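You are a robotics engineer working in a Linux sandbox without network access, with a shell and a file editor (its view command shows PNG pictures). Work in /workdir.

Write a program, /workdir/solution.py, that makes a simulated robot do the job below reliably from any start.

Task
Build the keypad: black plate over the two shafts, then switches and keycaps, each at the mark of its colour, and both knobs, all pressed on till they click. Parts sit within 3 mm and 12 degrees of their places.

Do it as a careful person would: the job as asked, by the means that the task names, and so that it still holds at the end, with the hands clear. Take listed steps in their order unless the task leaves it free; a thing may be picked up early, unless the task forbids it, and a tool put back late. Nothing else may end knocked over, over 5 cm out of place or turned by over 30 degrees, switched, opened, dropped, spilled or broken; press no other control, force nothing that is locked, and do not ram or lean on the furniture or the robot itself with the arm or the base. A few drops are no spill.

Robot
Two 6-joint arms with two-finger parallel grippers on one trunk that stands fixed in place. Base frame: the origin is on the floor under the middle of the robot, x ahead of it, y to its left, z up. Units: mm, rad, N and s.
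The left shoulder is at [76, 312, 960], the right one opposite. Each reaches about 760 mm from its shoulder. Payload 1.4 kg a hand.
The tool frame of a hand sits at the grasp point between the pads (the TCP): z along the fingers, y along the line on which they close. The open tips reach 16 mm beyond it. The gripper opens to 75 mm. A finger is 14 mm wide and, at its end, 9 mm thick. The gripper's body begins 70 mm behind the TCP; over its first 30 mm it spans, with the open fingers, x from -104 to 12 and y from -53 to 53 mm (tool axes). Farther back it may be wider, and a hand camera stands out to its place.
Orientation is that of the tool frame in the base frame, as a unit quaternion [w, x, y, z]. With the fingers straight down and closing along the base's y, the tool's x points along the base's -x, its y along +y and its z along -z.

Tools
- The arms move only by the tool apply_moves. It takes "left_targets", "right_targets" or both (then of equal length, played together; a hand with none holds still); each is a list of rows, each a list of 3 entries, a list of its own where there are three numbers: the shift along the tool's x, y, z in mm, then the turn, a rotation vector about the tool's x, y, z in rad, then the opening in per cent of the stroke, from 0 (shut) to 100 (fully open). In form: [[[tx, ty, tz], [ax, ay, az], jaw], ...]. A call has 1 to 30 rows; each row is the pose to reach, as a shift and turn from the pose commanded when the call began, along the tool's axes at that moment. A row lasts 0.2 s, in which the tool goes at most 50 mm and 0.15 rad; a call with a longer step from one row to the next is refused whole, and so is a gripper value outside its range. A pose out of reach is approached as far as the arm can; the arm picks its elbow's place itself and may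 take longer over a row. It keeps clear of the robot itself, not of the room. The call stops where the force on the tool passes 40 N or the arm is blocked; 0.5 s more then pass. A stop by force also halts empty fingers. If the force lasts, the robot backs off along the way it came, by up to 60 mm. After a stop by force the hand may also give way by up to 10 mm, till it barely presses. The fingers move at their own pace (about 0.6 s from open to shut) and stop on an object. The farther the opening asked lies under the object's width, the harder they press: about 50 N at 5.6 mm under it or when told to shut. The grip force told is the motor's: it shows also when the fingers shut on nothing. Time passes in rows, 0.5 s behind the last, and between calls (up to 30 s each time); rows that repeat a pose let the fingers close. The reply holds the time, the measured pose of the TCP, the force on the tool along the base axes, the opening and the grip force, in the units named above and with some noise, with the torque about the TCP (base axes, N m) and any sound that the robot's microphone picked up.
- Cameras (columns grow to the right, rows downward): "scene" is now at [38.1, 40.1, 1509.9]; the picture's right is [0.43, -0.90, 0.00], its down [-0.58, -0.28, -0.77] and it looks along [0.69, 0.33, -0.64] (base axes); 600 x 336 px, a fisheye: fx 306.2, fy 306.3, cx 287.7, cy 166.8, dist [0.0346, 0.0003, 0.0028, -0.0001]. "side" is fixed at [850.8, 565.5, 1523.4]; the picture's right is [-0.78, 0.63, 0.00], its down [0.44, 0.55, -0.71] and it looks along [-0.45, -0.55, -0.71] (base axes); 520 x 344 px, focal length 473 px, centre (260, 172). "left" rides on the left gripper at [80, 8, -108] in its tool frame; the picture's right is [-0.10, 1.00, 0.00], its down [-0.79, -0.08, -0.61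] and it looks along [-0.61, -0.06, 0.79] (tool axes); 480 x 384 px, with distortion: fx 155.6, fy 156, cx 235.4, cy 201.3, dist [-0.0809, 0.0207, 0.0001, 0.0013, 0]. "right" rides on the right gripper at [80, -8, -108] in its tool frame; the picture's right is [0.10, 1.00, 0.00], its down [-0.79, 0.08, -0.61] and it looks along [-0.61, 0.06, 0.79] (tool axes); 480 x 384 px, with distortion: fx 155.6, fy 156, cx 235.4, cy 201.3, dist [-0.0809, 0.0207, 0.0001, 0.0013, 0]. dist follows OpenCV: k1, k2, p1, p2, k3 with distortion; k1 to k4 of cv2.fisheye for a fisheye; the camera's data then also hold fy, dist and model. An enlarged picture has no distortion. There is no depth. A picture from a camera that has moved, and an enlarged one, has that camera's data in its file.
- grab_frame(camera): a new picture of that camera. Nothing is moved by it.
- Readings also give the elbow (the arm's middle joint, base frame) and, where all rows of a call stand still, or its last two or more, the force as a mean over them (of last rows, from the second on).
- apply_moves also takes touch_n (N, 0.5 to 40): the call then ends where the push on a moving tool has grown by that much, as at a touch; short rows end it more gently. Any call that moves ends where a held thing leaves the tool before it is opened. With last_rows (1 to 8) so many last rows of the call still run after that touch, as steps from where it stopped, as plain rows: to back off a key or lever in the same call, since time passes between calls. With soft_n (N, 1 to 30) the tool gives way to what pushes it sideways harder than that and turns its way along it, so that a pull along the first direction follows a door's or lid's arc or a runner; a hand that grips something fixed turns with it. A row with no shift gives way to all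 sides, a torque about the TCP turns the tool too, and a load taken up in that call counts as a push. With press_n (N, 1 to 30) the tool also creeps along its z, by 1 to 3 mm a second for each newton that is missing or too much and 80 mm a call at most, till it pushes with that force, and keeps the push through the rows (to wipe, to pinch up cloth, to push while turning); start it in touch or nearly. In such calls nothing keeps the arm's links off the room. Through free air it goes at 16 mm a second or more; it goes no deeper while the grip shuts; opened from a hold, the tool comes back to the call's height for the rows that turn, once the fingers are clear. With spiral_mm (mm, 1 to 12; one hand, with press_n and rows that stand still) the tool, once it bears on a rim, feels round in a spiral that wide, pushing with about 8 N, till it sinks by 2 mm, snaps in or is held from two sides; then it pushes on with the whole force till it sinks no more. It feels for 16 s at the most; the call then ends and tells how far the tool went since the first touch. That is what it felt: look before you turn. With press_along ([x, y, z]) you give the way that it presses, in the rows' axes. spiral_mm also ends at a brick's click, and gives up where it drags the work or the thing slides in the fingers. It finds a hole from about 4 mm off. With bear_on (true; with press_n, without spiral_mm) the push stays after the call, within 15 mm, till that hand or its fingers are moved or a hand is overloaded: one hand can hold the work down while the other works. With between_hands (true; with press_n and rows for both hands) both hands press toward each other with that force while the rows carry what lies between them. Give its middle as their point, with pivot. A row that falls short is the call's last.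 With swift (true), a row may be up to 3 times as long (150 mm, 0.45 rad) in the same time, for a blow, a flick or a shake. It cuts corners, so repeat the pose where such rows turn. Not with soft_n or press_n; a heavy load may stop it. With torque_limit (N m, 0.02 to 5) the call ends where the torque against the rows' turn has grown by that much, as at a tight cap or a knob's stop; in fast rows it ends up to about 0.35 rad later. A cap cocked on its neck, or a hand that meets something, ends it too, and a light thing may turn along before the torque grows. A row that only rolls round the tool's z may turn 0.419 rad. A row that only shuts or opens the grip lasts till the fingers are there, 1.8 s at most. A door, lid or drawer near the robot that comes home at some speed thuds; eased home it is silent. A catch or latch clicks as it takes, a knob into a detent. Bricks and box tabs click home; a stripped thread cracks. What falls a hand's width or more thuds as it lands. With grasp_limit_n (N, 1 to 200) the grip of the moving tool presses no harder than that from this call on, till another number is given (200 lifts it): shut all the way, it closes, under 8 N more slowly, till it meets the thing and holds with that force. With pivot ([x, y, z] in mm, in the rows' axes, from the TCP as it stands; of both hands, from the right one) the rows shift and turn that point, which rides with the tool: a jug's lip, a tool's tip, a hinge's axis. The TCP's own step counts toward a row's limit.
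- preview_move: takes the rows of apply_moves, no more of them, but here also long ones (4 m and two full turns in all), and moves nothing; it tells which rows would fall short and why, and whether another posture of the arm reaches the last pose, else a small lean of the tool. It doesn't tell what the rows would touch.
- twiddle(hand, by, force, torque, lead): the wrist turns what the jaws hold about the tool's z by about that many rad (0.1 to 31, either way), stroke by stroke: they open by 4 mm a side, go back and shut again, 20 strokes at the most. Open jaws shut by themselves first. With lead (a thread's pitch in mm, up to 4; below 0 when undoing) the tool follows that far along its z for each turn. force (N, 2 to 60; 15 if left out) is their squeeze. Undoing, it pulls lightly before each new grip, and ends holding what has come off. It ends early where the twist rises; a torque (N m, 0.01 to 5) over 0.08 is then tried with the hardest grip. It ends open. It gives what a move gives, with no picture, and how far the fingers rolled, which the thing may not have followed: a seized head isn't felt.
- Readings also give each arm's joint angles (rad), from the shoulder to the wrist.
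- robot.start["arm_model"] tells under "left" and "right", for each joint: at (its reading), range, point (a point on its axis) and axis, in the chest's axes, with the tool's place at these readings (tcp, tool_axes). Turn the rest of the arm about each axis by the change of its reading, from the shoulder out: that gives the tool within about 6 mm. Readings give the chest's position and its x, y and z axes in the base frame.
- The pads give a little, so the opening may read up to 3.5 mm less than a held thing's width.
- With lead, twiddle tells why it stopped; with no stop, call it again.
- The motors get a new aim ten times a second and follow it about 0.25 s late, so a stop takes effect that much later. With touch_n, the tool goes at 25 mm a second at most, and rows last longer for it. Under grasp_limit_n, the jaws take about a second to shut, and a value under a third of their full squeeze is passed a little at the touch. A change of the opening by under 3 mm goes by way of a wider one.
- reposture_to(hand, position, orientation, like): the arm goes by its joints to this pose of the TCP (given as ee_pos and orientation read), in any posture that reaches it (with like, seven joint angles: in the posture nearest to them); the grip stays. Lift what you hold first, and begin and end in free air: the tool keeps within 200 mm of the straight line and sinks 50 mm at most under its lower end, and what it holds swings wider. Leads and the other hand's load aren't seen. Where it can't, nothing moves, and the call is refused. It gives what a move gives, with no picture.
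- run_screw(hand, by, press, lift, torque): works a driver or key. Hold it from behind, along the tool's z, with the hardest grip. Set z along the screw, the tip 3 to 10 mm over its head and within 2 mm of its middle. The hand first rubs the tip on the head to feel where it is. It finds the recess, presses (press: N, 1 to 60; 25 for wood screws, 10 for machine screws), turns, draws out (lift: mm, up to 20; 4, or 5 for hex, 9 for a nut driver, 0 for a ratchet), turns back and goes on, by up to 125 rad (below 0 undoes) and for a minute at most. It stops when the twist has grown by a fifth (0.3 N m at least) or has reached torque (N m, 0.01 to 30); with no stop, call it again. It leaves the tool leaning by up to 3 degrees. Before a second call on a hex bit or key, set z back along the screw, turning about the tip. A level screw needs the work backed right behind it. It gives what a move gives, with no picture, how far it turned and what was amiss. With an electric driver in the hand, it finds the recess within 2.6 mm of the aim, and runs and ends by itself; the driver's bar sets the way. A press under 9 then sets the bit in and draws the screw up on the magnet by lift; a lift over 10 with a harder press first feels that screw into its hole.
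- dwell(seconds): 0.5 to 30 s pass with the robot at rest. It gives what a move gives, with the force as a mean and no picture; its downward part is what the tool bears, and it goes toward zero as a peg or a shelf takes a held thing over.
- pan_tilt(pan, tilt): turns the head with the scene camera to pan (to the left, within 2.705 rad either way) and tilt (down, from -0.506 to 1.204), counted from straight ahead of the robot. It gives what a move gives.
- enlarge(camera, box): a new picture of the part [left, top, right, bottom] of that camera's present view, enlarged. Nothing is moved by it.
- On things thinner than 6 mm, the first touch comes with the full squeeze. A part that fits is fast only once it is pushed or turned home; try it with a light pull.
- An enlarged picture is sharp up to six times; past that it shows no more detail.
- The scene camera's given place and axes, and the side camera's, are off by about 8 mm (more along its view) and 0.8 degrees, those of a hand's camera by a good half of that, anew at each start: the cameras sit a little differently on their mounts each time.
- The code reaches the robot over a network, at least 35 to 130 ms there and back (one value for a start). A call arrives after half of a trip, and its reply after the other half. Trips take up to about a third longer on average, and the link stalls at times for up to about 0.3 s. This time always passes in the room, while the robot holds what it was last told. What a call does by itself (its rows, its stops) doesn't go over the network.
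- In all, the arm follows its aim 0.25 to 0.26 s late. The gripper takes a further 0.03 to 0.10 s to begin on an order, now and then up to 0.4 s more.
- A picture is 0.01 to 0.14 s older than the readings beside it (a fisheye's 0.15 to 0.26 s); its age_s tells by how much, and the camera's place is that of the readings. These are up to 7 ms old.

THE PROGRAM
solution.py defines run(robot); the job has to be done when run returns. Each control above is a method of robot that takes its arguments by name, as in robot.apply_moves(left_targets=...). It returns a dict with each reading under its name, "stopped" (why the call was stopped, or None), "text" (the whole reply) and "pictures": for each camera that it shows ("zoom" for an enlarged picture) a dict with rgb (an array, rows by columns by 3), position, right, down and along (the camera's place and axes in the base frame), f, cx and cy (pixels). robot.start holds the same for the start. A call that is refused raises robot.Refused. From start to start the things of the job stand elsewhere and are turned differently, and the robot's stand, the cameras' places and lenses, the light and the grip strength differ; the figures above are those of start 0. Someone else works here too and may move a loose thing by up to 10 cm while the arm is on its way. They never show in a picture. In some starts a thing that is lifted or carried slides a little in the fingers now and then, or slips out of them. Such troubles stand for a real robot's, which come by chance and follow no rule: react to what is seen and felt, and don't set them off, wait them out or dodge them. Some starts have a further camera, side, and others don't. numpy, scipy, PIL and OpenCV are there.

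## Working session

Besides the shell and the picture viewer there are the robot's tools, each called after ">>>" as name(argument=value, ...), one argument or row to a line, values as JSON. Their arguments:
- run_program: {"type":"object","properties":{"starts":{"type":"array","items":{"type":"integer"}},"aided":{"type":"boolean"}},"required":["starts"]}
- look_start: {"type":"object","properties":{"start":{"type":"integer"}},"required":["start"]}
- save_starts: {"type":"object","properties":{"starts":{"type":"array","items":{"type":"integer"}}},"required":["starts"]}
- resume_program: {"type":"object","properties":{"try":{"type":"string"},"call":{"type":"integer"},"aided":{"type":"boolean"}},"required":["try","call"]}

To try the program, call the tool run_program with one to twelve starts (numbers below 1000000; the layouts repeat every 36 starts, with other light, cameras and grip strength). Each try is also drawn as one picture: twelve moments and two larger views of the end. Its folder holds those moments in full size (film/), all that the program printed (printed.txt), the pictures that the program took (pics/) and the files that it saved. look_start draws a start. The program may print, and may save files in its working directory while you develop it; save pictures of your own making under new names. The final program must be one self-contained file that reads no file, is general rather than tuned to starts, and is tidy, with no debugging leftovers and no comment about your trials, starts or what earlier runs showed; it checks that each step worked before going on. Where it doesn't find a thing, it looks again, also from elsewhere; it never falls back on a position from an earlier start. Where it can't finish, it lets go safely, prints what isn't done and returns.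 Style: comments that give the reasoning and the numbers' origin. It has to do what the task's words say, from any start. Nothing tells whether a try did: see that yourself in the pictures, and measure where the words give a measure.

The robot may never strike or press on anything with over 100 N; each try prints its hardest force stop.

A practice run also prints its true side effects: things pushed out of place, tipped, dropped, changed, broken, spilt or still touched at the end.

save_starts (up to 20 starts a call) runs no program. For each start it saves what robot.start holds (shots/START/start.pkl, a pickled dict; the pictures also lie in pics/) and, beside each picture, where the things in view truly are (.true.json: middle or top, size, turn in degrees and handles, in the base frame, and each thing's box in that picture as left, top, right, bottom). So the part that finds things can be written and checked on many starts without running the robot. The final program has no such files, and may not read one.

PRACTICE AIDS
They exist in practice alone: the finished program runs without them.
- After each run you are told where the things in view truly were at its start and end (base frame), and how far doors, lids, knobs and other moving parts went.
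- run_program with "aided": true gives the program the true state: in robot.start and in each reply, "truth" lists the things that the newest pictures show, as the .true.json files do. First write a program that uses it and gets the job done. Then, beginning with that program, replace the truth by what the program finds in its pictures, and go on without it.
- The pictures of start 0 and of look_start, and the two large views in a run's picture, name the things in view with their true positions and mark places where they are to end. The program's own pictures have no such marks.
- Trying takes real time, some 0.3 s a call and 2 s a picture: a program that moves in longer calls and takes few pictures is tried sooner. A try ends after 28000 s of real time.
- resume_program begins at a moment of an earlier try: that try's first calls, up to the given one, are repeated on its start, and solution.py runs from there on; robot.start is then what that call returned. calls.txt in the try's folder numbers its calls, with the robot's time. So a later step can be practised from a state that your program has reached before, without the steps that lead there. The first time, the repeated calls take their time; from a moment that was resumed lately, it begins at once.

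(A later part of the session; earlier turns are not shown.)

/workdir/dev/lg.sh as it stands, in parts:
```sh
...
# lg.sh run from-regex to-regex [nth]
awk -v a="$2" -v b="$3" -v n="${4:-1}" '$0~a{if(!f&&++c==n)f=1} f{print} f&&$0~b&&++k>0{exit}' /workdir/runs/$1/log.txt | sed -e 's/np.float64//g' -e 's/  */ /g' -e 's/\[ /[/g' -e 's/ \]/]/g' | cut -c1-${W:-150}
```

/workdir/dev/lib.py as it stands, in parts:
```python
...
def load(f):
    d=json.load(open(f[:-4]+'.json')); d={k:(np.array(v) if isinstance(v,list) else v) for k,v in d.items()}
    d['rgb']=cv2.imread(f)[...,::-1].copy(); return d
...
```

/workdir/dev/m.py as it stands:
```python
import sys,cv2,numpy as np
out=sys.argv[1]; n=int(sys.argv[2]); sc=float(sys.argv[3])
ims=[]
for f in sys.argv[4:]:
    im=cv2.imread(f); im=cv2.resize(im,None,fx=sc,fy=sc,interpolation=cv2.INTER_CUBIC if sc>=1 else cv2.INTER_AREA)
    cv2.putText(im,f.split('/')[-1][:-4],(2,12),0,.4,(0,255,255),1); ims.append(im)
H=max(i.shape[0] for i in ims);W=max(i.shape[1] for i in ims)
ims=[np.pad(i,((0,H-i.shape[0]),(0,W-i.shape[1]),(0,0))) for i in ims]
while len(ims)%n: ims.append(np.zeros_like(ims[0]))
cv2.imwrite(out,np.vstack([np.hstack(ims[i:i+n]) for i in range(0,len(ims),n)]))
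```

```bash
cd /workdir && sed -n '540,566p' runs/019_start34/log.txt | sed -e 's/np.float64//g' -e 's/  */ /g' | cut -c1-230; echo ......; sed -n '422,432p;634,764p' runs/019_start6/log.txt | sed -e 's/np.float64//g' -e 's/  */ /g' | cut -c1-170
```

```text
plan blue keycap left -10.0 1.98 seat 1.26 [42. 0. 14.5] [0. 0. 0.]
 call left 2 at [373.27 430.49 859.61] F [ 3.6 1.2 -0.8] 22.1 t=431.1 miss [2.33 0.58 1.38] [-0.22 -0.05 0.2 ]
 call left 22 at [212.87 134.2 859.81] F [ 1.4 0.2 -0.3] 27.2 t=436.3 miss [0.61 1.57 1.43] [0.05 0.02 0.25]
 call left 2 at [213.56 131.98 845.9 ] F [ 0.8 -0.3 2. ] 27.2 t=437.2 miss [ 1.17 -0.71 2.67] [ 0.35 -0.3 0.06]
spot blue keycap [213.2 127.33 745.14] [ -0.14 -0.33 110.36] off [ 2.09 -4.98 -15.25] [(0.67)] 165
 call left 8 at [214.81 128.34 785.3 ] F [0.1 1.4 1.7] 27.2 t=439.7 miss [0.37 0.53 0.19] [-0.12 -0.15 -0.43]
part blue keycap [216.74 130.22 742.61] [ 0.01 -0.05 21.99] moved [ 4.32 1.48 -2.53] [-0. -0.05 1.63] 0.51 166 
 take error [ -3.83 -1.25 -24.48]
 call left 6 at [216.02 128.35 778.64] F [ 0.1 2.6 17.2] 27.2 t=441.7 miss [-1.96 -2.28 15.2 ] [0.52 1.02 0.59]
 call left 10 at [215.63 128.53 776.15] F [ 1.7 5.2 33.2] 27.3 t=443.9 {'left hand out of reach, approached as far as the arm can': "row 8 (row 8: the arm would meet the robot's body; short by 4.0 mm and 0.0 rad)"} miss [-2.13 -2.
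 call left 11 at [215.63 128.53 776.15] F [ 2. 5.4 31.6] 27.3 t=444.6 {'left hand out of reach, approached as far as the arm can': "row 1 (row 1: the arm would meet the robot's body; short by 3.0 mm and 0.0 rad)"} miss [-2.13 -2.1
 call left 2 at [215.63 128.53 776.15] F [ 1.3 5.5 32. ] 27.3 t=445.6 miss [-0. 0. 1.01] [ 0. -0. -0.]
 felt 759.0 seen 745.14 bench 763.34
part blue keycap [211.84 128.21 759.01] [ 0.01 0.01 19.54] moved [2.5 0.88 0.01] [ 0.01 0.01 -0.82] 0.38 167 
 take error [ 2.29 -0.87 1.13]
 call left 2 at [215.63 128.53 776.15] F [ 1.7 5.2 32.4] 27.3 t=446.6 {'left hand out of reach, approached as far as the arm can': "row 1 (row 1: the arm would meet the robot's body; short by 3.0 mm and 0.07 rad)"} miss [ 3.02 0.4
part blue keycap [211.84 128.2 759.01] [ 0.01 0.01 19.53] moved [2.49 0.87 0.01] [ 0.01 0.01 -0.83] 0.38 168 
 take error [ 2.29 -0.86 1.13]
 call left 2 at [215.63 128.53 776.15] F [ 1.4 5.8 32.8] 27.3 t=447.6 {'left hand out of reach, approached as far as the arm can': "row 1 (row 1: the arm would meet the robot's body; short by 3.0 mm and 0.07 rad)"} miss [ 3.02 0.4
part blue keycap [211.85 128.17 759.01] [ 0.01 0.01 19.34] moved [2.49 0.84 0.01] [ 0.01 0.01 -1.02] 0.38 169 
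 take error [ 2.29 -0.83 1.14]
 call left 4 at [214.32 129.41 780.69] F [ 2.2 -0.2 7.4] 23.3 t=448.6 {'stopped': 'stopped in row 1 (left hand): the force on the tool passed its limit at 40 N (the readings are from after the stop); the commanded pose is now the 
 call left 4 at [214.01 131.04 780.89] F [2.7 1.5 3.9] 26.8 t=449.9 {'stops so far': '1, the hardest at 40 N'}
SETBACK blue keycap the fingers missed the blue keycap
 call left 15 at [ 235.91 116.49 1038.2 ] F [-0.3 0.5 -1.2] 27.0 t=453.9 {'stops so far': '1, the hardest at 40 N'} miss [-1.72 -0.44 -5.88] [ 0.51 -0.85 0.33]
 call left 21 at [ 135.66 578.84 1052.86] F [ 1.7 -1.1 -0.2] 27.0 t=458.9 {'stops so far': '1, the hardest at 40 N'} miss [ 0.7 -1.2 2.89] [ 0.03 -0.07 0.01]
found knob [353.72 273.32 763.37] [ 0.04 -0.03 5.07] 1.0
......
plan red keycap left 15.0 1.07 seat 1.06 [-42. 0. 14.5] [0. 0. 0.]
 call left 3 at [513.5 30.5 857.32] F [-1.6 0.3 -0.9] 0.0 t=343.2 miss [0.26 0.88 0.25] [-0.07 0.04 0.06]
 call left 9 at [ 365.31 -119.8 862.15] F [-2.5 4.1 0. ] 27.1 t=345.6 miss [ 1.41 -0.75 5.16] [ 0.02 -0.4 0.26]
 call left 2 at [ 365.01 -119.95 847.87] F [-0.7 1.9 0. ] 27.1 t=346.7 miss [0.38 0.05 2.15] [-0.19 0.26 -0.11]
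spot red keycap [ 365.28 -125.12 765.86] [ 0.13 0.09 90.96] off [ 0.66 -3.11 3.45] [(0.76)] 123
 call left 6 at [ 365.86 -123.95 803.85] F [ 0.9 -0.6 0.9] 27.1 t=348.8 miss [0.8 1.67 1.56] [-0.25 -0.13 -0.04]
part red keycap [ 365.13 -127.65 762.08] [ 0. 0. -89.04] moved [0. 0. 0.] [0. 0. 0.] 0.0 124 
SETBACK red keycap the red keycap was lost from sight
 call left 15 at [ 308.13 -49.94 1043.26] F [-1.1 1.4 -1.6] 27.1 t=353.2 miss [-2.65 -1.29 -8.46] [0.68 0.88 0.06]
 call left 30 at [ 157.99 578.22 1046.91] F [3.1 4.3 4.5] 27.1 t=360.6 miss [ 1.41 0.01 -3.43] [0.74 0.28 0.13]
 call left 3 at [ 135.41 580.02 1046.34] F [2. 3.6 2.7] 27.1 t=361.8 miss [ 0.35 -0.02 -3.67] [0.62 0.58 0.11]
plan blue keycap left 22.0 0.84 seat 0.69 [42. 0. 14.5] [0. 0. 0.]
 call right 14 at [ 396.42 -19.44 1061.03] F [-3.4 -3.8 -3.8] 27.1 t=657.7 miss [ 2.1 -0.85 5.98] [-1.65 -0.06 0.66]
 call right 27 at [ 132.37 -582.02 1058.28] F [ 1.6 -0.7 2.9] 27.1 t=664.2 miss [-2.63 -1.91 8.51] [ 1.16 -0.73 -0.12]
 call left 30 at [ 349.97 -41.1 1051.04] F [-2.4 3. -1.1] 27.5 t=671.5 miss [ 7.07 4.16 -1.59] [-0.28 0.16 -1.01]
 call left 10 at [351.59 -56.31 847.46] F [0.9 0. 0.1] 27.5 t=674.1 miss [ 0.73 -1.72 5.28] [-0.06 -0.48 0.2 ]
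spot blue keycap [363.29 -59.6 759.98] [ 0. 0.12 129.19] off [10.5 -2.65 1.15] [(0.84)] 172
 call left 6 at [358.16 -57.04 801.03] F [-1.4 0.4 0.8] 27.5 t=676.4 miss [-2.18 -1.2 -1.55] [-0.11 0.18 0.02]
part blue keycap [364.94 -58.09 760.9 ] [ 0.07 0.01 -49.15] moved [ 1.57 2.22 -1.18] [0.06 0.03 1.66] 0.55 173 
 take error [ -1.18 -4.95 -22.24]
 call left 2 at [362.73 -54.23 792.56] F [-0.6 -0.9 0.8] 27.5 t=677.5 miss [-0.14 1.51 -1.85] [0.31 0.26 0.39]
part blue keycap [364.79 -57.7 761.36] [ 0.1 -0.01 -48.74] moved [ 1.17 2.35 -0.71] [0.09 0.03 2.07] 0.59 174 
 take error [ -0.09 0.56 -13.51]
 call left 4 at [362.67 -55.35 784.25] F [ 0.3 -0.5 1.2] 27.5 t=679.2 miss [-0.08 0.05 1.51] [ 0.26 -0.37 0.08]
 call left 6 at [362.07 -55.22 779.25] F [-1.7 2.3 3.4] 27.5 t=681.0 miss [ 0.18 -0.86 6.08] [ 0.06 -0.22 -0.03]
 call left 4 at [362.07 -55.22 778.85] F [-2.3 2.7 7.3] 27.4 t=682.4 miss [ 0.18 -0.86 10.68] [ 0.06 -0.22 -0.03]
 call left 3 at [361.86 -55.42 779.56] F [-0.4 2. 0.6] 27.5 t=683.6 miss [-0.2 -0.2 1.7] [0.17 0.06 0.07]
 felt 762.1 seen 759.98 bench 762.08
part blue keycap [363.26 -57.71 762.09] [ 0.12 -0. -48.03] moved [ 0.24 1.16 -0.01] [0.11 0.05 2.78] 0.57 175 
 take error [1.11 0.19 0.37]
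 call left 4 at [362.58 -55.83 779.52] F [-0.2 0.2 2.1] 17.4 t=685.4 
held0 [ 4.91 0.02 17.51] [ 0.05 -158.09 0.27]
 call left 5 at [360.78 -53.94 847.96] F [-1.8 2.6 -2.3] 17.4 t=687.0 miss [-1.76 1.84 -9.34] [-0.03 1.04 -0.1 ]
 call left 8 at [515.21 31.71 863.04] F [-4. 1.3 -1. ] 17.4 t=689.2 miss [-0.84 -0.47 6.05] [-0.61 0.16 0.12]
 call left 2 at [516.68 31.28 853.99] F [-0.4 -0.2 1.6] 17.4 t=690.3 miss [ 0.64 -0.86 2.87] [-0.53 -0.25 0. ]
case [510.34 71.68 782.06] [ -0.12 -0.01 -81.16] 0.99 176 
 call left 4 at [515.95 33.52 829.18] F [-13.5 5.5 -0.9] 17.4 t=692.1 miss [-0.58 1.32 -3.85] [0.3 0.17 0.02]
part blue keycap [516.13 31.39 811.37] [ -0.27 0.26 -81.64] moved [0.19 0. 0.28] [-0. -0.09 -0.34] 0.22 177 
 slid? [-0. -0.12 -4.91] [-0.07 37.36 0.69] 0.53
case [510.03 71.85 782.25] [ -0.13 -0.07 -81.14] 0.99 178 
 call left 8 at [514.53 47.7 820.99] F [ 5.5 -1.4 -1. ] 17.4 t=695.0 miss [ 0.19 2.26 -5.46] [ 0.44 0.28 -0.29]
case [509.91 73.16 782.6 ] [ -0.68 0.35 -81.03] 0.82 179 
 MISS blue keycap [-0.15 -0.26 2.09] [ 0.09 0.29 -0.26]
 call left 2 at [514.31 47.52 820.6 ] F [ 0.2 -0.3 -1.4] 17.4 t=696.8 miss [-0.35 0.62 -1.62] [0.25 0.44 0.19]
case [509.36 72.87 782.9 ] [ 0.04 -0.27 -81.06] 0.84 180 
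 MISS blue keycap [-0.29 0.44 1.67] [-0.86 0.31 -0.2 ]
 call left 8 at [512.44 47.96 810.84] F [-0.6 0.1 1.6] 17.4 t=699.8 miss [ 5.62 -2.35 11.18] [-0.89 -1.52 1.36]
case [508.44 72.21 782.2 ] [ 0.08 -0.27 -81.21] 0.85 181 
 TOUCH blue keycap [-1.51 0.06 -3.3 ] [-0.4 -0.1 0.59]
 call left 12 at [511.65 47.87 807.83] F [ 0.8 -0.3 6.2] 17.4 t=703.3 miss [ 23.62 -11.49 40.3 ] [-2.45 -5.3 5.96]
case [507.64 72.31 780.73] [ 0.11 -0.01 -81.12] 0.86 182 
 ON2 blue keycap [-0.99 0.03 -4.36] [-0.07 -0.46 0.17] False
 call left 10 at [513.96 46.79 830.92] F [ 0.2 -0.5 -0.4] 17.4 t=706.5 miss [ 1.93 1.05 -0.76] [-0.16 -0.04 -0.1 ]
part blue keycap [515.99 31.87 813.6 ] [ 0.97 0.87 -80.21] moved [-0.08 -0.07 0.92] [0.09 1.18 0.72] 0.51 183 
 slid? [-0.05 0.11 0.33] [-0.01 -2.42 -0.36] 0.51
case [505.48 73.8 782.36] [ -0.44 0.19 -81.84] 0.81 184 
 call left 3 at [510.55 45.54 831.51] F [ 0.3 -1.2 0.3] 17.4 t=708.8 miss [ 0.22 -1.39 5.63] [-0.51 -0.16 0.34]
case [505.59 75.06 782.33] [ -0.03 -0.15 -81.72] 0.92 185 
 MISS blue keycap [ 3.47 -0.01 13.52] [ 0. -0.34 0.14]
 call left 4 at [508.05 49.26 820.3 ] F [-1.6 -0.5 1.6] 17.4 t=710.9 miss [-1.98 1.09 -1.29] [ 0.47 0.02 -0.21]
case [505.61 74.96 782.31] [ 0.03 -0.23 -81.8 ] 0.82 186 
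 MISS blue keycap [-0.71 -1.79 2.35] [-0.53 -0.06 -0.21]
 call left 3 at [508.15 49.27 820.7 ] F [-1.9 -0.8 -0.6] 17.4 t=712.9 miss [-1.79 1.18 -5.4 ] [ 0.53 0.03 -0.2 ]
case [505.36 74.68 782.75] [ 0.07 -0.24 -81.81] 0.8 187 
 MISS blue keycap [-0.99 -1.62 2.48] [-0.48 -0.03 -0.29]
 call left 2 at [510.91 48.95 821.48] F [1.6 0.8 0.2] 17.4 t=714.6 miss [ 1.18 1.19 -0.43] [ 0.03 -0.05 0.18]
case [505.35 74.23 782.66] [ 0.13 -0.26 -81.82] 0.85 188 
 MISS blue keycap [-0.53 1.3 3.31] [ 0.1 -0.14 -0.02]
 call left 9 at [509.4 48.68 812.47] F [ 0.8 -0.2 2.4] 17.4 t=717.8 miss [ 6.37 -2.42 13.24] [-0.73 -1.37 2.06]
case [504.42 73.48 782.08] [ 0.04 -0.18 -82.03] 0.88 189 
 TOUCH blue keycap [-1.36 1.25 -0.96] [ 0.31 -0.04 0.39]
 call left 12 at [508.44 47.08 809.18] F [2.2 0. 6.6] 17.4 t=721.4 miss [ 23.52 -12.73 41.41] [-2.23 -5.11 6.19]
case [502.77 76.24 780.31] [ -0.03 0.09 -82.08] 0.89 190 
 ON2 blue keycap [ 3.14 0.8 -2.25] [ 0.22 -0.38 0.34] False
 call left 10 at [506.49 50.9 825.72] F [ 0.7 -1.7 -1.9] 17.4 t=724.8 miss [-0.63 1.63 -5.23] [ 0.03 0.31 -0.18]
part blue keycap [508.04 35.59 808.56] [ 0.13 0.69 -81.7 ] moved [-0.06 -0.03 0.82] [0.01 1.54 0.92] 0.51 191 
 slid? [-0.15 0.15 0.04] [ 0.14 0.16 -0.02] 0.52
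case [505.91 74.79 782.76] [ -0.07 -0.1 -81.78] 0.86 192 
 call left 3 at [509.69 49.18 828.79] F [-1.3 0.9 -0.1] 17.4 t=726.9 miss [-0.76 1.32 2.36] [-0.01 0.44 0.31]
case [505.68 74.06 781.84] [ -1.27 0.97 -81.86] 0.89 193 
 MISS blue keycap [-1.42 -1.12 11.28] [1.73 0.38 0.08]
 call left 4 at [513.18 46.16 823.37] F [-2. -0.5 0.2] 17.4 t=728.9 miss [ 2. -0.97 2.53] [-0.21 -0.4 0.59]
case [505.45 74.72 782.66] [ 0.04 -0.27 -81.79] 0.83 194 
 MISS blue keycap [2.99 2.64 5.19] [-1.06 -0.53 -0.09]
 call left 3 at [508.49 48.22 820.55] F [ 2.5 -0.5 0.2] 17.4 t=730.6 miss [-1.37 0.48 -6. ] [ 0.77 -0.06 -0.9 ]
case [505.09 74.45 782.95] [ 0.2 -0.34 -81.88] 0.84 195 
 MISS blue keycap [ 0.02 -1.66 1.97] [-1.3 -0.06 -0.16]
 call left 2 at [509.32 48.59 822.13] F [ 2.2 -0.2 -0.7] 17.4 t=732.3 miss [-0.1 1.11 0.03] [-0.17 0.37 0.21]
case [504.96 73.61 782.93] [ 0.11 -0.21 -81.93] 0.85 196 
 MISS blue keycap [-1.58 0.46 3.68] [0.37 0.18 0.2 ]
 call left 2 at [509.68 48.35 823.4 ] F [ 0.3 -1.1 -0.5] 17.4 t=734.0 miss [ 0.29 1.78 -3.12] [-0.37 0.06 0.34]
case [504.91 73.65 783.03] [ 0.2 -0.35 -81.92] 0.82 197 
 MISS blue keycap [-1.06 0.87 4.92] [0.24 0.02 0.21]
 call left 2 at [510.98 47.45 826.02] F [0.1 0. 1.6] 17.4 t=735.5 miss [1.72 0.83 3.85] [-0.15 0.1 0.12]
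case [504.94 73.91 782.61] [ 0.17 -0.36 -81.88] 0.87 198 
 MISS blue keycap [-0.19 2.76 8. ] [0.26 0. 0.18]
 call left 2 at [509.77 47.57 824.42] F [ 1.3 -0.1 -0.6] 17.4 t=737.0 miss [ 0.48 0.64 -1.86] [-0.07 0.15 0.23]
case [504.57 73.07 782.7 ] [ 0.09 -0.26 -82. ] 0.83 199 
 MISS blue keycap [-0.7 1.13 5.92] [0.28 0.01 0.19]
 call left 2 at [508.6 46.85 823.64] F [-1.6 1.1 1.1] 17.4 t=738.5 miss [-0.38 0.81 1.79] [-0.03 -0.14 0.14]
case [504.57 72.88 782.18] [ 0.04 -0.2 -82.03] 0.87 200 
 MISS blue keycap [-0.07 -0.24 5.8 ] [ 0.12 -0.31 0. ]
 call left 9 at [507.7 46.7 808.94] F [0.6 0.7 4.5] 17.4 t=741.6 miss [ 5.4 -2.99 10.1 ] [-0.36 -1.36 1.83]
case [504.11 74.53 781.95] [ -0.13 -0.12 -82.14] 0.9 201 
 TOUCH blue keycap [ 1.68 -0.73 -4.31] [-0.07 0.03 -0.02]
 call left 12 at [507.59 47.18 806.36] F [-0.6 1.1 7.3] 17.4 t=745.1 miss [ 22.72 -13.54 38.48] [-1.57 -5.03 6.71]
case [502.23 75.35 780.94] [ 0.42 0.43 -81.62] 0.68 202 
case lost None
case lost None
case [501.77 75.27 781.33] [ 0.17 0.27 -81.9 ] 0.66 203 
case lost None
SETBACK blue keycap the case is not where it was
 call left 16 at [ 507.96 46.03 1046.85] F [-4.9 0.5 -2.3] 17.4 t=750.4 miss [ 0.5 -0.17 -3.12] [ 0.21 0.46 -0.11]
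 call left 30 at [ 160.07 583.26 1046.37] F [1.2 1.3 1.1] 17.6 t=757.4 miss [ 5.02 1.41 -3.5 ] [0.48 0.44 0.83]
 call left 3 at [ 138.97 581.09 1045.73] F [1.5 6.8 5.1] 17.6 t=758.7 miss [ 4.05 0.98 -4.27] [0.4 0.54 0.54]
found knob [ 615.78 -119. 762.06] [ 0. -0.07 55.23] 1.0
found knob [ 632.7 -177.4 762.07] [ 0.01 -0.12 57.84] 1.0
found red keycap [ 353.02 -187.66 761.23] [0.02 0.13 6.6 ] 0.96
map 204
 call left 30 at [ 387.83 210.14 1043.7 ] F [1.1 0.4 1.2] 17.6 t=772.4 miss [ 1. 3.66 -2.1 ] [-0.47 0.7 -0.6 ]
 call left 11 at [388.05 203.74 806.32] F [-5.5 -0.2 2.6] 17.6 t=775.2 miss [ 0.96 -2.9 1.55] [-0.15 -0.19 0.61]
 call left 4 at [387.1 205.75 789.94] F [-2.5 -1.3 8. ] 17.6 t=776.6 miss [ 0.12 -0.8 4.02] [ 0.07 0. -0.26]
 call left 7 at [393.22 208.99 786.61] F [-6.6 -1.8 25.9] 17.6 t=778.6 miss [ 7.18 2.27 11.91] [-1.51 0.55 -2. ]
 call left 4 at [395.51 209.86 784.73] F [-8.4 -0.9 33.9] 17.6 t=780.0 miss [ 9.47 3.17 15.02] [-1.86 0.8 -2.82]
 call left 4 at [394.98 210.63 781.29] F [-7.7 -1.6 36.1] 17.6 t=781.4 miss [ 8.96 3.97 16.52] [-2.07 1.02 -3.61]
 call left 4 at [398.84 212.32 784.02] F [-0.8 -1.8 5.3] 17.6 t=782.5 {'stopped': 'stopped in row 3 (left hand): the force on the tool passed its limit at 41 N (the readi
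SETBACK red keycap the left arm stopped: stopped in row 3 (left hand): the force on the tool passed its limit at 41 N (the readings are from after the stop); the commande
 call left 15 at [ 393.76 210.64 1041.83] F [-0.2 -1.2 -1.1] 17.6 t=786.4 {'stops so far': '1, the hardest at 41 N'} miss [-5.01 -1.74 -8.06] [ 0.55 -0.03 0.93]
 call left 29 at [ 136.59 580.92 1050.8 ] F [-0.3 -1. -1.3] 17.6 t=793.2 {'stops so far': '1, the hardest at 41 N'} miss [1.55 0.88 0.93] [ 0.87 -0.1 0.51]
found knob [ 615.78 -119. 762.06] [ 0. -0.08 55.05] 1.0
found knob [ 632.74 -177.41 762.03] [ 0. -0.11 59.98] 1.0
found red keycap [ 352.99 -187.65 761.28] [0.02 0.14 6.71] 0.96
map 205
 call left 30 at [ 389.34 211.67 1048.33] F [2.2 0.6 0.7] 17.6 t=807.1 {'stops so far': '1, the hardest at 41 N'} miss [ 2.52 5.26 -2.57] [-0.68 0.68 -1.14]
 call left 11 at [390.58 203.9 808.12] F [-0.1 0.6 0.9] 17.6 t=809.9 {'stops so far': '1, the hardest at 41 N'} miss [ 3.46 -2.7 3.35] [ 0.09 -0.56 0.89]
 call left 4 at [388.09 205.46 790.45] F [-0.7 0.7 8.8] 17.6 t=811.5 {'stops so far': '1, the hardest at 41 N'} miss [ 1.02 -1.1 4.62] [-0.2 -0.23 0.05]
 call left 7 at [393.78 208.9 786.93] F [-5.9 -1.3 26.1] 17.6 t=813.5 {'stops so far': '1, the hardest at 41 N'} miss [ 7.68 2.17 12.31] [-1.67 0.37 -1.53]
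 call left 4 at [396.19 210.01 785.36] F [-7.7 -1.8 32.5] 17.6 t=814.9 {'stops so far': '1, the hardest at 41 N'} miss [10.07 3.27 15.82] [-2.48 0.77 -1.95]
 call left 4 at [395.91 210.59 781.57] F [-8.1 -1. 35.2] 17.6 t=816.3 {'stops so far': '1, the hardest at 41 N'} miss [ 9.86 3.87 16.92] [-2.45 1.12 -2.78]
 call left 4 at [400.04 212.38 784.8 ] F [-0.9 0.3 6.3] 17.6 t=817.5 {'stopped': 'stopped in row 4 (left hand): the force on the tool passed its limit at 41 N (the readin
SETBACK blue keycap the left arm stopped: stopped in row 4 (left hand): the force on the tool passed its limit at 41 N (the readings are from after the stop); the command
 call left 15 at [ 395.92 211.76 1041.87] F [-0.6 -0.2 -0.8] 17.6 t=821.4 {'stops so far': '2, the hardest at 41 N'} miss [-4.01 -0.65 -8.1 ] [ 0.85 -0.08 0.93]
```

```bash
cd /workdir && python3 dev/m.py /tmp/a.png 4 0.8 runs/019_start6/fit_{123,124,172,175,177,183,190,202}.jpg && python3 dev/m.py /tmp/b.png 4 0.8 runs/019_start34/fit_{165,166,167,168}.jpg; ls runs/019_start6 | grep -v fit_
```

```text
calls.txt
film
film.png
log.txt
lookdiff.pkl
pics
press.pkl
printed.txt
solution.py
texts.txt
views.pkl
```

View /tmp/a.png

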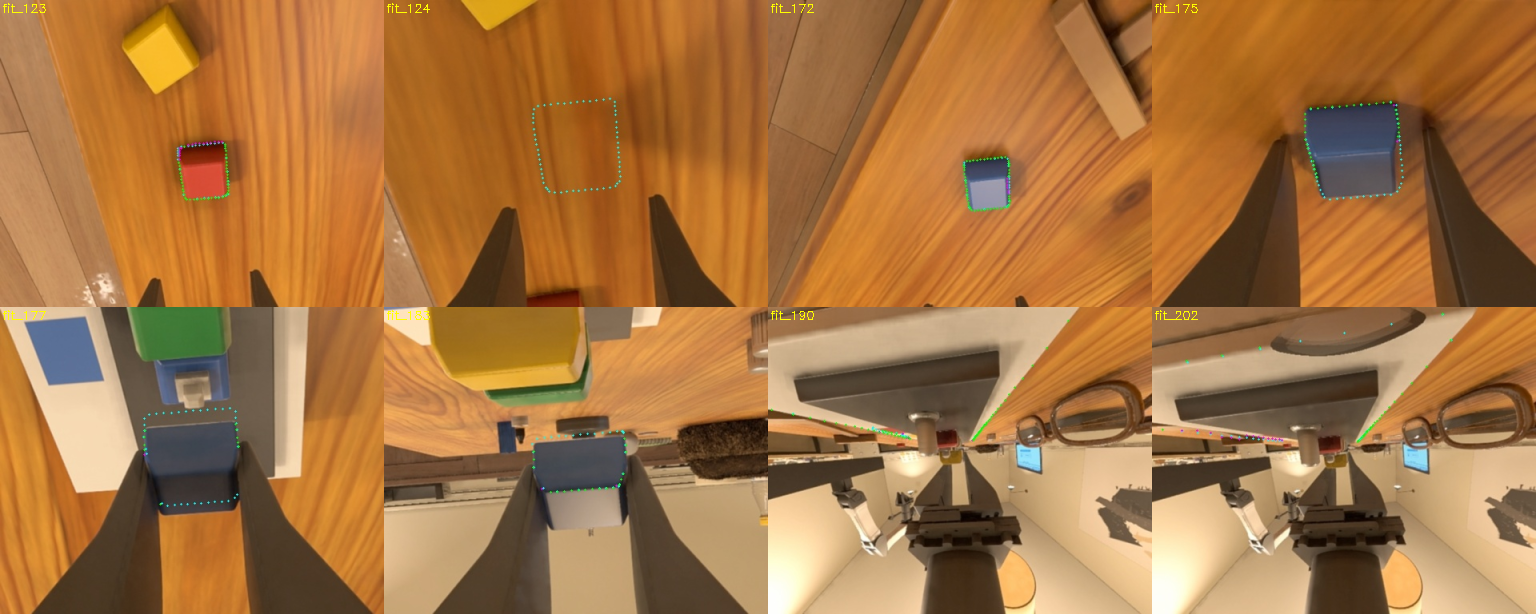

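View /tmp/b.png

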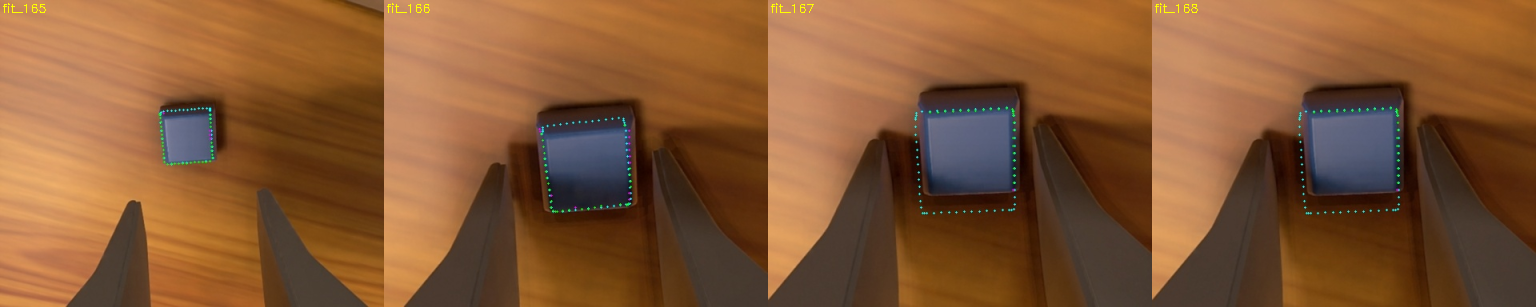

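```bash
cd /workdir && grep -n "slid?" runs/01[3-9]*/log.txt | sed -e 's/  */ /g' | cut -c1-120 | head -50; ls runs; ls runs/*/views.pkl; tail -5 runs/019_start6/calls.txt; grep -n "^held0" -A12 runs/019_start6/log.txt | grep "part " | sed -e 's/  */ /g' | cut -c1-150
```

```text
runs/019_start33/log.txt:295: slid? [-1.23 -0.54 -6.68] [-0. 35.38 0.26] 0.69
runs/019_start33/log.txt:344: slid? [-3.59 0.19 -0.01] [-0.18 14.55 1.68] 0.8
runs/019_start33/log.txt:366: slid? [ 1.82 -0.09 -0.17] [-0.11 -6.77 -0.19] 0.33
runs/019_start33/log.txt:385: slid? [ 2.34 -0.06 -0. ] [-0.03 -8.47 0.03] 0.36
runs/019_start33/log.txt:404: slid? [ 2.49 -0.1 -3.25] [-0.21 15.2 -0.3 ] 0.89
runs/019_start33/log.txt:838: slid? [-0.42 -0.27 0.35] [-0.08 -0.67 -0. ] 0.64
runs/019_start34/log.txt:520: slid? [-0.25 -0.47 0.06] [-0.01 3.38 -0.9 ] 0.83
runs/019_start34/log.txt:729: slid? [-0.03 -0.25 0.22] [-0.25 -0.99 0.13] 0.54
runs/019_start6/log.txt:231: slid? [-0.09 -0.01 -0.3 ] [0.06 1.42 0.02] 0.66
runs/019_start6/log.txt:373: slid? [0.3 0.01 0.33] [ 0.01 -2.29 0.05] 0.54
runs/019_start6/log.txt:661: slid? [-0. -0.12 -4.91] [-0.07 37.36 0.69] 0.53
runs/019_start6/log.txt:677: slid? [-0.05 0.11 0.33] [-0.01 -2.42 -0.36] 0.51
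runs/019_start6/log.txt:699: slid? [-0.15 0.15 0.04] [ 0.14 0.16 -0.02] 0.52
002_start1
004_start0
005_start3
006_start17
006_start3
006_start33
007_start3
008_start3
009_start3
010_start3
011_start3
012_start3
013_start3
014_start13
014_start2
015_start115
015_start153
015_start190
015_start230
015_start271
015_start311
015_start349
015_start36
015_start389
015_start431
015_start456
015_start74
016_start3
017_start3
018_start33
018_start34
018_start4
018_start5
018_start6
018_start7
019_start33
019_start34
019_start5
019_start6
runs/011_start3/views.pkl
runs/019_start33/views.pkl
runs/019_start34/views.pkl
runs/019_start5/views.pkl
runs/019_start6/views.pkl
787 1264.0 s apply_moves
788 1264.1 s enlarge
789 1264.4 s enlarge
790 1268.3 s apply_moves
791 1275.3 s apply_moves
65-part plate [509.67 70.61 812.77] [ 0.09 0.06 -81.11] moved [0.22 0.46 0.43] [-0.06 -0.15 0.11] 0.88 15 
144-part red switch [504.36 111.38 805.11] [0.07 0.44 8.84] moved [-0.03 0.07 0.45] [0.16 1.16 0.06] 1.0 41 
230-part yellow switch [506.27 83.73 799.52] [ 0.65 0.77 -81.49] moved [ 0.86 -0.11 0.88] [0.16 0.86 0.07] 0.66 66 
294-part green switch [510.9 56.34 798.87] [ 0.21 0.3 -81.27] moved [ 0.8 -0.45 0.57] [0.01 0.32 0.27] 0.75 84 
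372-part blue switch [513.18 28.32 796.32] [ -0.22 0.9 -81.69] moved [ 1.04 -0.11 0.44] [0.05 0.46 0.01] 0.58 108 
465-part yellow keycap [505.74 86.42 813.19] [ 1.28 1.52 -80.55] moved [ 0.59 -0.4 0.56] [0.03 1.7 0.5 ] 0.83 131 
579-part green keycap [507.94 59.38 814.29] [ 1.07 2.22 -80.45] moved [ 0.62 -0.37 0.54] [-0.07 1.95 1. ] 0.88 159 
660-part blue keycap [516.13 31.39 811.37] [ -0.27 0.26 -81.64] moved [0.19 0. 0.28] [-0. -0.09 -0.34] 0.22 177 
923-part knob [491.31 152.07 809.87] [ 0.1 0.04 83.21] moved [0.08 0.77 0.08] [-0.21 -0.27 0. ] 0.9 223 
974-part knob [503.68 -1.07 806.53] [ 0.09 -0.8 67.94] moved [-0.5 0.64 -0.89] [-0.48 -1.01 -0. ] 0.8 237 
```

```bash
cd /workdir && cat dev/lib.py dev/m.py; ls dev; python3 - <<'E'
import pickle,numpy as np
def L(f):
    o=[];f=open(f,'rb')
    while 1:
        try:o.append(pickle.load(f))
        except EOFError:return o
for s in (33,34,5,6):
    d=np.array(L(f'runs/019_start{s}/lookdiff.pkl'));print(s,len(d),abs(d[:,3:]).max(0),np.percentile(abs(d[:,3:]),95,axis=0),abs(d[:,:3]).max()*57)
E
```

```text
import glob,json,pickle,os
for _f in sorted(glob.glob('/workdir/src/[a-y]_*.py')): exec(compile(open(_f).read(),_f,'exec'))
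np.set_printoptions(precision=2,suppress=True,linewidth=160)
def load(f):
    d=json.load(open(f[:-4]+'.json')); d={k:(np.array(v) if isinstance(v,list) else v) for k,v in d.items()}
    d['rgb']=cv2.imread(f)[...,::-1].copy(); return d
def campose(p):
    T=shift(*p['position']); T[:3,:3]=Rotation.from_matrix(np.array([p['right'],p['down'],p['along']]).T).as_matrix(); return T
def draw(view,shape,pose,others=(),crop=None,sc=3,txt=''):
    im=cv2.resize(view.rgb.clip(0,255).astype(np.uint8)[...,::-1],None,fx=sc,fy=sc,interpolation=cv2.INTER_CUBIC); im=(255*(im/255)**.75).astype(np.uint8)
    P,N,S,D=find_edges(shape,pose,view,others,.7)
    W=carry(pose,P); m=((W-view.eye)*N).sum(1)
    for w,n,mm,d in zip(W,N,m,D):
        u=(view.pixels(w)+.5)*sc; cv2.circle(im,tuple(u.astype(int).tolist()),1,(255,255,0),-1)
        if d>.3: u=(view.pixels(w-n*mm)+.5)*sc; cv2.circle(im,tuple(u.astype(int).tolist()),1,(255,0,255) if abs(mm)>.3 else (0,255,0),-1)
    if crop:
        c=(view.pixels(carry(pose,shape.corners.mean(0)))*sc).astype(int); im=np.pad(im,((crop,crop),(crop,crop),(0,0))); c=np.clip(c,0,np.array(im.shape[1::-1])-2*crop); im=im[c[1]:c[1]+2*crop,c[0]:c[0]+2*crop].copy()
    cv2.putText(im,txt,(2,12),0,.45,(255,255,255),1)
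    return im
def mont(ims,n,f='/workdir/dev/a.png'):
    H=max(i.shape[0] for i in ims);W=max(i.shape[1] for i in ims)
    ims=[np.pad(i,((0,H-i.shape[0]),(0,W-i.shape[1]),(0,0))) for i in ims]
    while len(ims)%n: ims.append(np.zeros_like(ims[0]))
    cv2.imwrite(f,np.vstack([np.hstack(ims[i:i+n]) for i in range(0,len(ims),n)]))
def fit_shapes(make,x0,steps,prior,iters=6,reach=.7,verbose=True):
    """make(x)-> list of (shape,pose,view,others); Gauss-Newton with edge planes held fixed"""
    x=np.array(x0,float); steps=np.array(steps,float); prior=np.array(prior,float)
    for it in range(iters):
        items=make(x); data=[]
        for sh,T,v,o in items:
            ch,_=outline(sh,T,v,o); P,N,S,D=find_edges(sh,T,v,o,reach); data.append((ch,N,S,D,len(sh.edges[0])))
        def res(x):
            out=[]
            for (sh,T,v,o),(ch,N,S,D,n) in zip(make(x),data):
                if len(sh.edges[0])!=n: return None
                out.append(((carry(T,sh.edges[0][ch])-v.eye)*N).sum(1))
            return np.concatenate(out)
        r=res(x); D=np.concatenate([d[3] for d in data]); J=[]
        for k in range(len(x)):
            for sg in(1,-1):
                y=x.copy(); y[k]+=sg*steps[k]; rr=res(y)
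                if rr is not None: J.append((rr-r)/(sg*steps[k])); break
            else: J.append(0*r)
        J=np.array(J).T; w=D/(1+(r/.15)**2)/.2**2
        H=J.T*w@J+np.diag(1/prior**2)
        x=x+np.linalg.solve(H,-J.T@(w*r)-(x-x0)/prior**2)
        if verbose: print(it,np.sqrt(np.average(r**2,weights=w)).round(3),np.mean(D*(abs(r)<.25)).round(2))
    return x,np.sqrt(np.diag(np.linalg.inv(H)))
import sys,cv2,numpy as np
out=sys.argv[1]; n=int(sys.argv[2]); sc=float(sys.argv[3])
ims=[]
for f in sys.argv[4:]:
    im=cv2.imread(f); im=cv2.resize(im,None,fx=sc,fy=sc,interpolation=cv2.INTER_CUBIC if sc>=1 else cv2.INTER_AREA)
    cv2.putText(im,f.split('/')[-1][:-4],(2,12),0,.4,(0,255,255),1); ims.append(im)
H=max(i.shape[0] for i in ims);W=max(i.shape[1] for i in ims)
ims=[np.pad(i,((0,H-i.shape[0]),(0,W-i.shape[1]),(0,0))) for i in ims]
while len(ims)%n: ims.append(np.zeros_like(ims[0]))
cv2.imwrite(out,np.vstack([np.hstack(ims[i:i+n]) for i in range(0,len(ims),n)]))
a.png
b.png
base.py
base2.py
build.py
dbg.py
ed.py
kin.py
lg.sh
lib.py
m.py
m_scene.png
m_side.png
mont.py
mosaics.pkl
plot.py
poses.pkl
t1.py
t10.py
t11.pkl
t11.py
t12.py
t13.py
t14.py
t15.py
t16.py
t17.py
t18.py
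t19.py
t2.py
t20.py
t21.py
t3.py
t4.py
t5.py
t6.py
t7.py
t8.py
t9.py
tab.py
util.py
x1.py
x2.py
x3.py
x4.py
x5.py
33 256 [1.09039295 1.92992583 0.96322019] [0.78935821 1.45086598 0.70175777] 0.25223760328699407
34 212 [1.56607081 1.65445956 1.01433937] [1.08787498 1.26839966 0.481963  ] 0.2640821340994602
5 271 [1.2659005  1.05429052 1.71848756] [0.96395614 0.63062631 0.64757405] 0.2467026151055463
6 248 [2.668549   1.36521352 1.25558848] [1.55611385 0.92040339 0.42478742] 0.4388865688143136
```

```bash
cd /workdir && sed -n '276,412p' runs/019_start33/log.txt | grep -v "^case\|^  plate" | sed -e 's/np.float64//g' -e 's/  */ /g' -e 's/ miss .*//' | cut -c1-130
```

```text
plan blue switch left 22.0 0.51 seat 0.36 [42. 0. -2.5] [0. 0. 0.]
 call left 2 at [470.8 -13.23 853.38] F [ 4. -1.5 0. ] 19.2 t=266.1
 call left 9 at [339.94 93.31 856.35] F [ 2.3 -2.1 -0.1] 24.2 t=268.5
 call left 2 at [338.41 91.94 850.57] F [ 2.3 -1.1 0.7] 24.2 t=269.5
spot blue switch [334.05 92.3 758.72] [ 0.25 -0.3 51.23] off [-3.07 2.2 2.43] [(0.66)] 82
 call left 6 at [337.82 92.31 806.46] F [0.2 0.1 1.3] 24.2 t=271.7
part blue switch [333.34 91.4 757.85] [ 0.2 0.04 -128.37] moved [ 1.14 0.01 -0.86] [0.04 0.16 0.4 ] 0.81 83 
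 take error [ -0.79 1.1 -23.76]
 call left 6 at [336.64 91.32 782.71] F [-0.1 0.5 1.1] 24.2 t=273.7
part blue switch [332.69 90.54 758.31] [ 0.38 0.18 -128.78] moved [ 2.22 0.04 -0.41] [-0. 0.34 -0.01] 0.67 84 
 take error [-0.25 0.7 0.29]
 call left 4 at [336.75 92.08 782.24] F [-1.3 0.8 0.6] 14.2 t=275.5 
held0 [ 6.35 0.02 24.58] [ 0.02 -157.99 0.11]
 call left 5 at [335.6 93.4 851.23] F [-0.4 -0.3 -1. ] 14.2 t=277.2
 call left 9 at [470.86 -42.64 867.26] F [ 1.7 -0.5 1.5] 14.2 t=279.6
 call left 3 at [469.74 -41.08 835.88] F [-0.1 0.4 0.2] 14.2 t=280.8
 call left 3 at [474.85 -45.09 825.05] F [ 1.3 -0.7 0.6] 14.2 t=282.3
part blue switch [473.66 -47.92 800.63] [ -0.02 -0.85 -91.21] moved [-0.64 -1.21 0.73] [ 0.2 -0.12 0.76] 0.65 86 
 slid? [-1.23 -0.54 -6.68] [-0. 35.38 0.26] 0.69
 call left 4 at [473.17 -44.24 815.84] F [-1.7 1.9 -0.4] 14.2 t=284.3
 MISS blue switch [-0.01 -0.3 6.79] [ 0.12 -0.05 0.36]
 call left 3 at [474.07 -44.73 813.33] F [ 0.4 -0.2 2. ] 14.2 t=285.7
 MISS blue switch [ 1.03 -0.04 4.08] [-0.02 -0.03 -0.07]
 call left 10 at [473.71 -43.63 801.62] F [ 0.8 -0.8 4.6] 14.2 t=288.6 {'heard': 'snap'}
 ON blue switch [ 0.34 0.08 -0.45] [ 0.06 -0.13 -0.42]
 call left 3 at [473.7 -44.35 802.62] F [ 9.7 -7. 1.3] 14.2 t=290.2
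 call left 4 at [473.81 -44.14 801.7 ] F [ 2.3 -0.9 2.8] 19.3 t=291.7 
 call left 5 at [470.66 -41.8 826.85] F [ 9.8 -6.9 -0.1] 19.3 t=293.3
part blue switch [472.17 -46.84 778.5 ] [ 0.54 -0.44 -92.32] moved [-0.24 0.07 -0.23] [ 0.61 0.26 -0.32] 0.91 92 
 CHECK blue switch [-0.24 0.07 -0.23] [ 0.61 0.26 -0.32] 0.91 True
plan red keycap right 22.0 0.86 seat 0.72 [-42. 0. 14.5] [ 0. 0. 180.]
 call left 14 at [ 422.66 1.76 1058.31] F [-1.5 0.4 -2. ] 19.3 t=298.2
 call left 30 at [ 174.61 605.95 1049.39] F [0.7 0.3 0.4] 19.3 t=305.3
 call left 4 at [ 143.9 607.23 1047.58] F [0.6 0.8 0.2] 19.3 t=306.7
 call right 30 at [ 355.27 -224.39 1046.63] F [ 1.2 -0.4 0.4] 27.2 t=314.3
 call right 1 at [ 355.27 -224.5 1046.63] F [1.2 0. 1.4] 27.2 t=315.1
 call right 10 at [ 345.18 -219.99 843.76] F [ 0.6 -0.7 0.7] 27.2 t=317.7
spot red keycap [ 341.91 -220.47 757.82] [-0.29 -0.01 79.91] off [-1.74 0.09 1.11] [(1.0)] 93
 call right 6 at [ 338.9 -226.1 800.85] F [-0.2 0.5 0.7] 27.2 t=319.8
part red keycap [ 342.74 -222.12 758.11] [-0.16 0.29 80. ] moved [ 0.49 -0.91 -2.16] [0.06 0.3 0.09] 0.82 94 
 take error [ -0.98 2.97 -24.86]
 call right 3 at [ 342.31 -225.29 790.55] F [-0.6 0.4 1.5] 27.2 t=321.2
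part red keycap [ 342.59 -221.79 757.72] [-0.23 0.24 79.64] moved [ 0.79 -0.7 -2.54] [-0.02 0.31 -0.27] 0.8 95 
 take error [ -0.15 -0.11 -15.12]
 call right 4 at [ 343.61 -224.69 779.59] F [-0.2 -0.4 0.9] 27.2 t=322.7
 call right 5 at [ 342.22 -225.09 774.65] F [-1.6 0.4 7.3] 27.3 t=324.3
 call right 4 at [ 342.21 -224.99 774.66] F [-2.3 -1.3 12.9] 27.4 t=325.7
 call right 3 at [ 342.22 -224.99 774.66] F [ 0. -0.3 1.7] 27.3 t=326.9
 felt 757.2 seen 757.82 bench 760.27
part red keycap [ 342.18 -219.95 757.18] [ 0.03 0.13 84.44] moved [ 0.07 -0.22 -0.01] [0.1 0.07 4.53] 0.5 96 
 take error [-1.7 -0.45 0.37]
 call right 4 at [ 338.72 -224.71 774.3 ] F [-1.7 0.4 5.2] 17.7 t=328.7 
held0 [ 2.44 0.02 18.54] [ 0.07 -157.73 0.35]
 call right 6 at [ 337.17 -224.29 848.5 ] F [ 0.3 -0.7 -1.7] 17.7 t=330.5
 call right 12 at [478.95 30.43 862.38] F [8.4 6.5 2.6] 17.7 t=333.8
 call right 2 at [474.21 32.24 847.4 ] F [6.3 5.3 1.2] 17.7 t=334.7
 call right 3 at [475.61 34.17 831.93] F [ 0.3 -1.1 0.4] 17.7 t=336.3
part red keycap [475.97 39.73 815.41] [-1.94 1.74 88.45] moved [ 0.89 -0.13 1.59] [-0.15 2.07 0.22] 0.57 98 
 slid? [-3.59 0.19 -0.01] [-0.18 14.55 1.68] 0.8
 call right 4 at [471.33 30.81 814.1 ] F [1.2 1. 0.4] 17.7 t=338.3
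 MISS red keycap [ 0.21 4.66 -0.08] [0.55 0.9 0.72]
 call right 3 at [477.17 31.28 818.6 ] F [ 1.4 1.6 -1. ] 17.7 t=339.8
 MISS red keycap [ 1.79 -1.02 4.26] [-0.13 -0.24 0.06]
 call right 2 at [477.7 29.71 822.08] F [4.9 2.5 0.5] 17.7 t=341.1
 MISS red keycap [-0.14 -2.02 7.94] [-0.32 -0.41 -0.24]
 call right 3 at [475.72 29.36 820.62] F [-1.5 -0.8 0.5] 17.7 t=342.6
 MISS red keycap [-1.06 -0.34 6.67] [-0. -0.26 -0.21]
 call right 10 at [474.64 29.74 810.55] F [-0.3 -1.5 3.8] 17.7 t=345.6
 TOUCH red keycap [-1.56 -0.3 1.21] [ 0.13 0.05 -0.16]
 call right 12 at [473.95 28.9 808.03] F [ 1.3 -0.4 10.7] 17.7 t=349.3
 ON2 red keycap [-1.4 -0.3 -0.54] [ 0.39 -0.36 -0.23] False
 call right 10 at [473.48 28.94 819.79] F [-0.9 0.5 -1.5] 17.7 t=352.5
part red keycap [473.43 35.73 804.38] [-0.99 1.61 88.5 ] moved [ 0.51 -0.05 0.52] [0.01 0.87 0.25] 0.51 106 
 slid? [ 1.82 -0.09 -0.17] [-0.11 -6.77 -0.19] 0.33
 call right 2 at [474.71 32.15 823.88] F [ 0.2 -0.3 -0.7] 17.2 t=354.3
 MISS red keycap [1.87 0.44 9.8 ] [-0.03 0.17 0.45]
 call right 3 at [475.39 32.11 820.95] F [1.1 0.5 1.3] 17.2 t=355.9
 MISS red keycap [ 2.38 -0.06 7.2 ] [-0.32 -0.19 0.18]
 call right 2 at [475.53 30.55 820.13] F [0.5 0.1 0.3] 17.2 t=357.2
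 MISS red keycap [1.22 0.23 6.37] [-0.14 -0.14 0.11]
 call right 3 at [475.43 30.24 818.54] F [1.4 0.9 1.2] 17.2 t=358.7
 MISS red keycap [0.68 0.35 4.52] [-0.04 -0.19 -0.13]
 call right 9 at [476.72 30.05 812.34] F [4.1 1.5 5. ] 17.2 t=361.4
 TOUCH red keycap [ 0.48 -1.73 3.19] [-0.34 -0.77 -0.15]
 call right 6 at [472.27 27.39 818.93] F [-1.2 -0.5 -1.5] 17.2 t=364.0
part red keycap [472.25 34.58 803.94] [ 0.51 1.06 88.18] moved [ 0.55 -0.19 0.77] [0.01 0.95 0.23] 0.5 113 
 slid? [ 2.34 -0.06 -0. ] [-0.03 -8.47 0.03] 0.36
 call right 3 at [475.36 29.85 822.26] F [ 0.7 0.2 -0.1] 17.2 t=365.7
 MISS red keycap [-1.3 -1.24 8.41] [ 0.06 0.09 -0.4 ]
 call right 3 at [476.34 32.47 820.95] F [3.5 1.5 0.8] 17.2 t=367.2
 MISS red keycap [ 1.24 -2.49 7.32] [-0.75 -0.43 -0.15]
 call right 2 at [473.4 31.44 820.17] F [-0.9 -0.7 -0.6] 17.2 t=368.5
 MISS red keycap [0.28 1.02 6.45] [-0.11 0.05 0.13]
 call right 3 at [473.62 31.44 818.82] F [-2.2 -0.9 0.6] 17.2 t=369.9
 MISS red keycap [0.28 1.03 5.05] [-0.01 0.09 0.14]
 call right 9 at [476.28 31.98 812.69] F [ 0.9 -0.4 5.8] 17.2 t=372.6
 TOUCH red keycap [ 2.09 -1.84 3.76] [-0.26 -0.73 0.18]
 call right 6 at [473.7 30.11 819.05] F [ 1.5 0.4 -1.1] 17.2 t=375.0
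part red keycap [473.65 37.27 804.11] [ 0.58 0.38 88.39] moved [ 0.45 -0.1 0.79] [0.03 0.7 0.06] 0.53 120 
 slid? [ 2.49 -0.1 -3.25] [-0.21 15.2 -0.3 ] 0.89
 call right 4 at [475.53 27.16 823.32] F [ 1.8 0.6 -0.7] 17.2 t=377.0
 MISS red keycap [ 3.31 0.25 10.03] [-0.77 0.29 0.23]
 call right 4 at [477.86 24.48 824.4 ] F [-0.2 0.4 1.7] 17.2 t=378.9
 MISS red keycap [ 1.27 -2.39 11.35] [-0.86 -0.77 0.23]
 call right 3 at [474.87 23.13 818.23] F [-0.7 0.4 0.4] 17.2 t=380.9
```

```bash
cd /workdir && python3 dev/m.py /tmp/a.png 4 0.8 runs/019_start33/fit_{086,094,096,098,106,113,120,125}.jpg; grep -n "SETBACK" -B12 runs/019_start33/log.txt | sed -e 's/np.float64//g' -e 's/  */ /g' -e 's/ miss .*//' | cut -c1-130
```

```text
412- call right 3 at [474.87 23.13 818.23] F [-0.7 0.4 0.4] 17.2 t=380.9
413-case [474.04 -4.67 779.18] [ 0.09 0.34 -91.77] 0.79 124 
414-case lost [474.05 -4.69 779.17] [ 0.08 0.34 -91.77]
415-case lost [474.12 -4.7 779.22] [ 0.05 0.32 -91.8 ]
416-case [474.14 -4.65 779.18] [ 0.07 0.32 -91.79] 0.81 125 
417- MISS red keycap [-0.69 0.61 5.18] [ 0.11 -0.23 0. ]
418- call right 2 at [473.62 23.3 814.91] F [-3.2 -0.9 0.7] 17.2 t=387.5
419-case [473.84 -4.35 778.94] [ 0.13 0.29 -91.72] 0.76 126 
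420-case lost None
421-case lost None
422-case [473.75 -4.34 778.99] [ 0.16 0.28 -91.71] 0.76 127 
423-case lost None
424:SETBACK red keycap the case is not where it was
```

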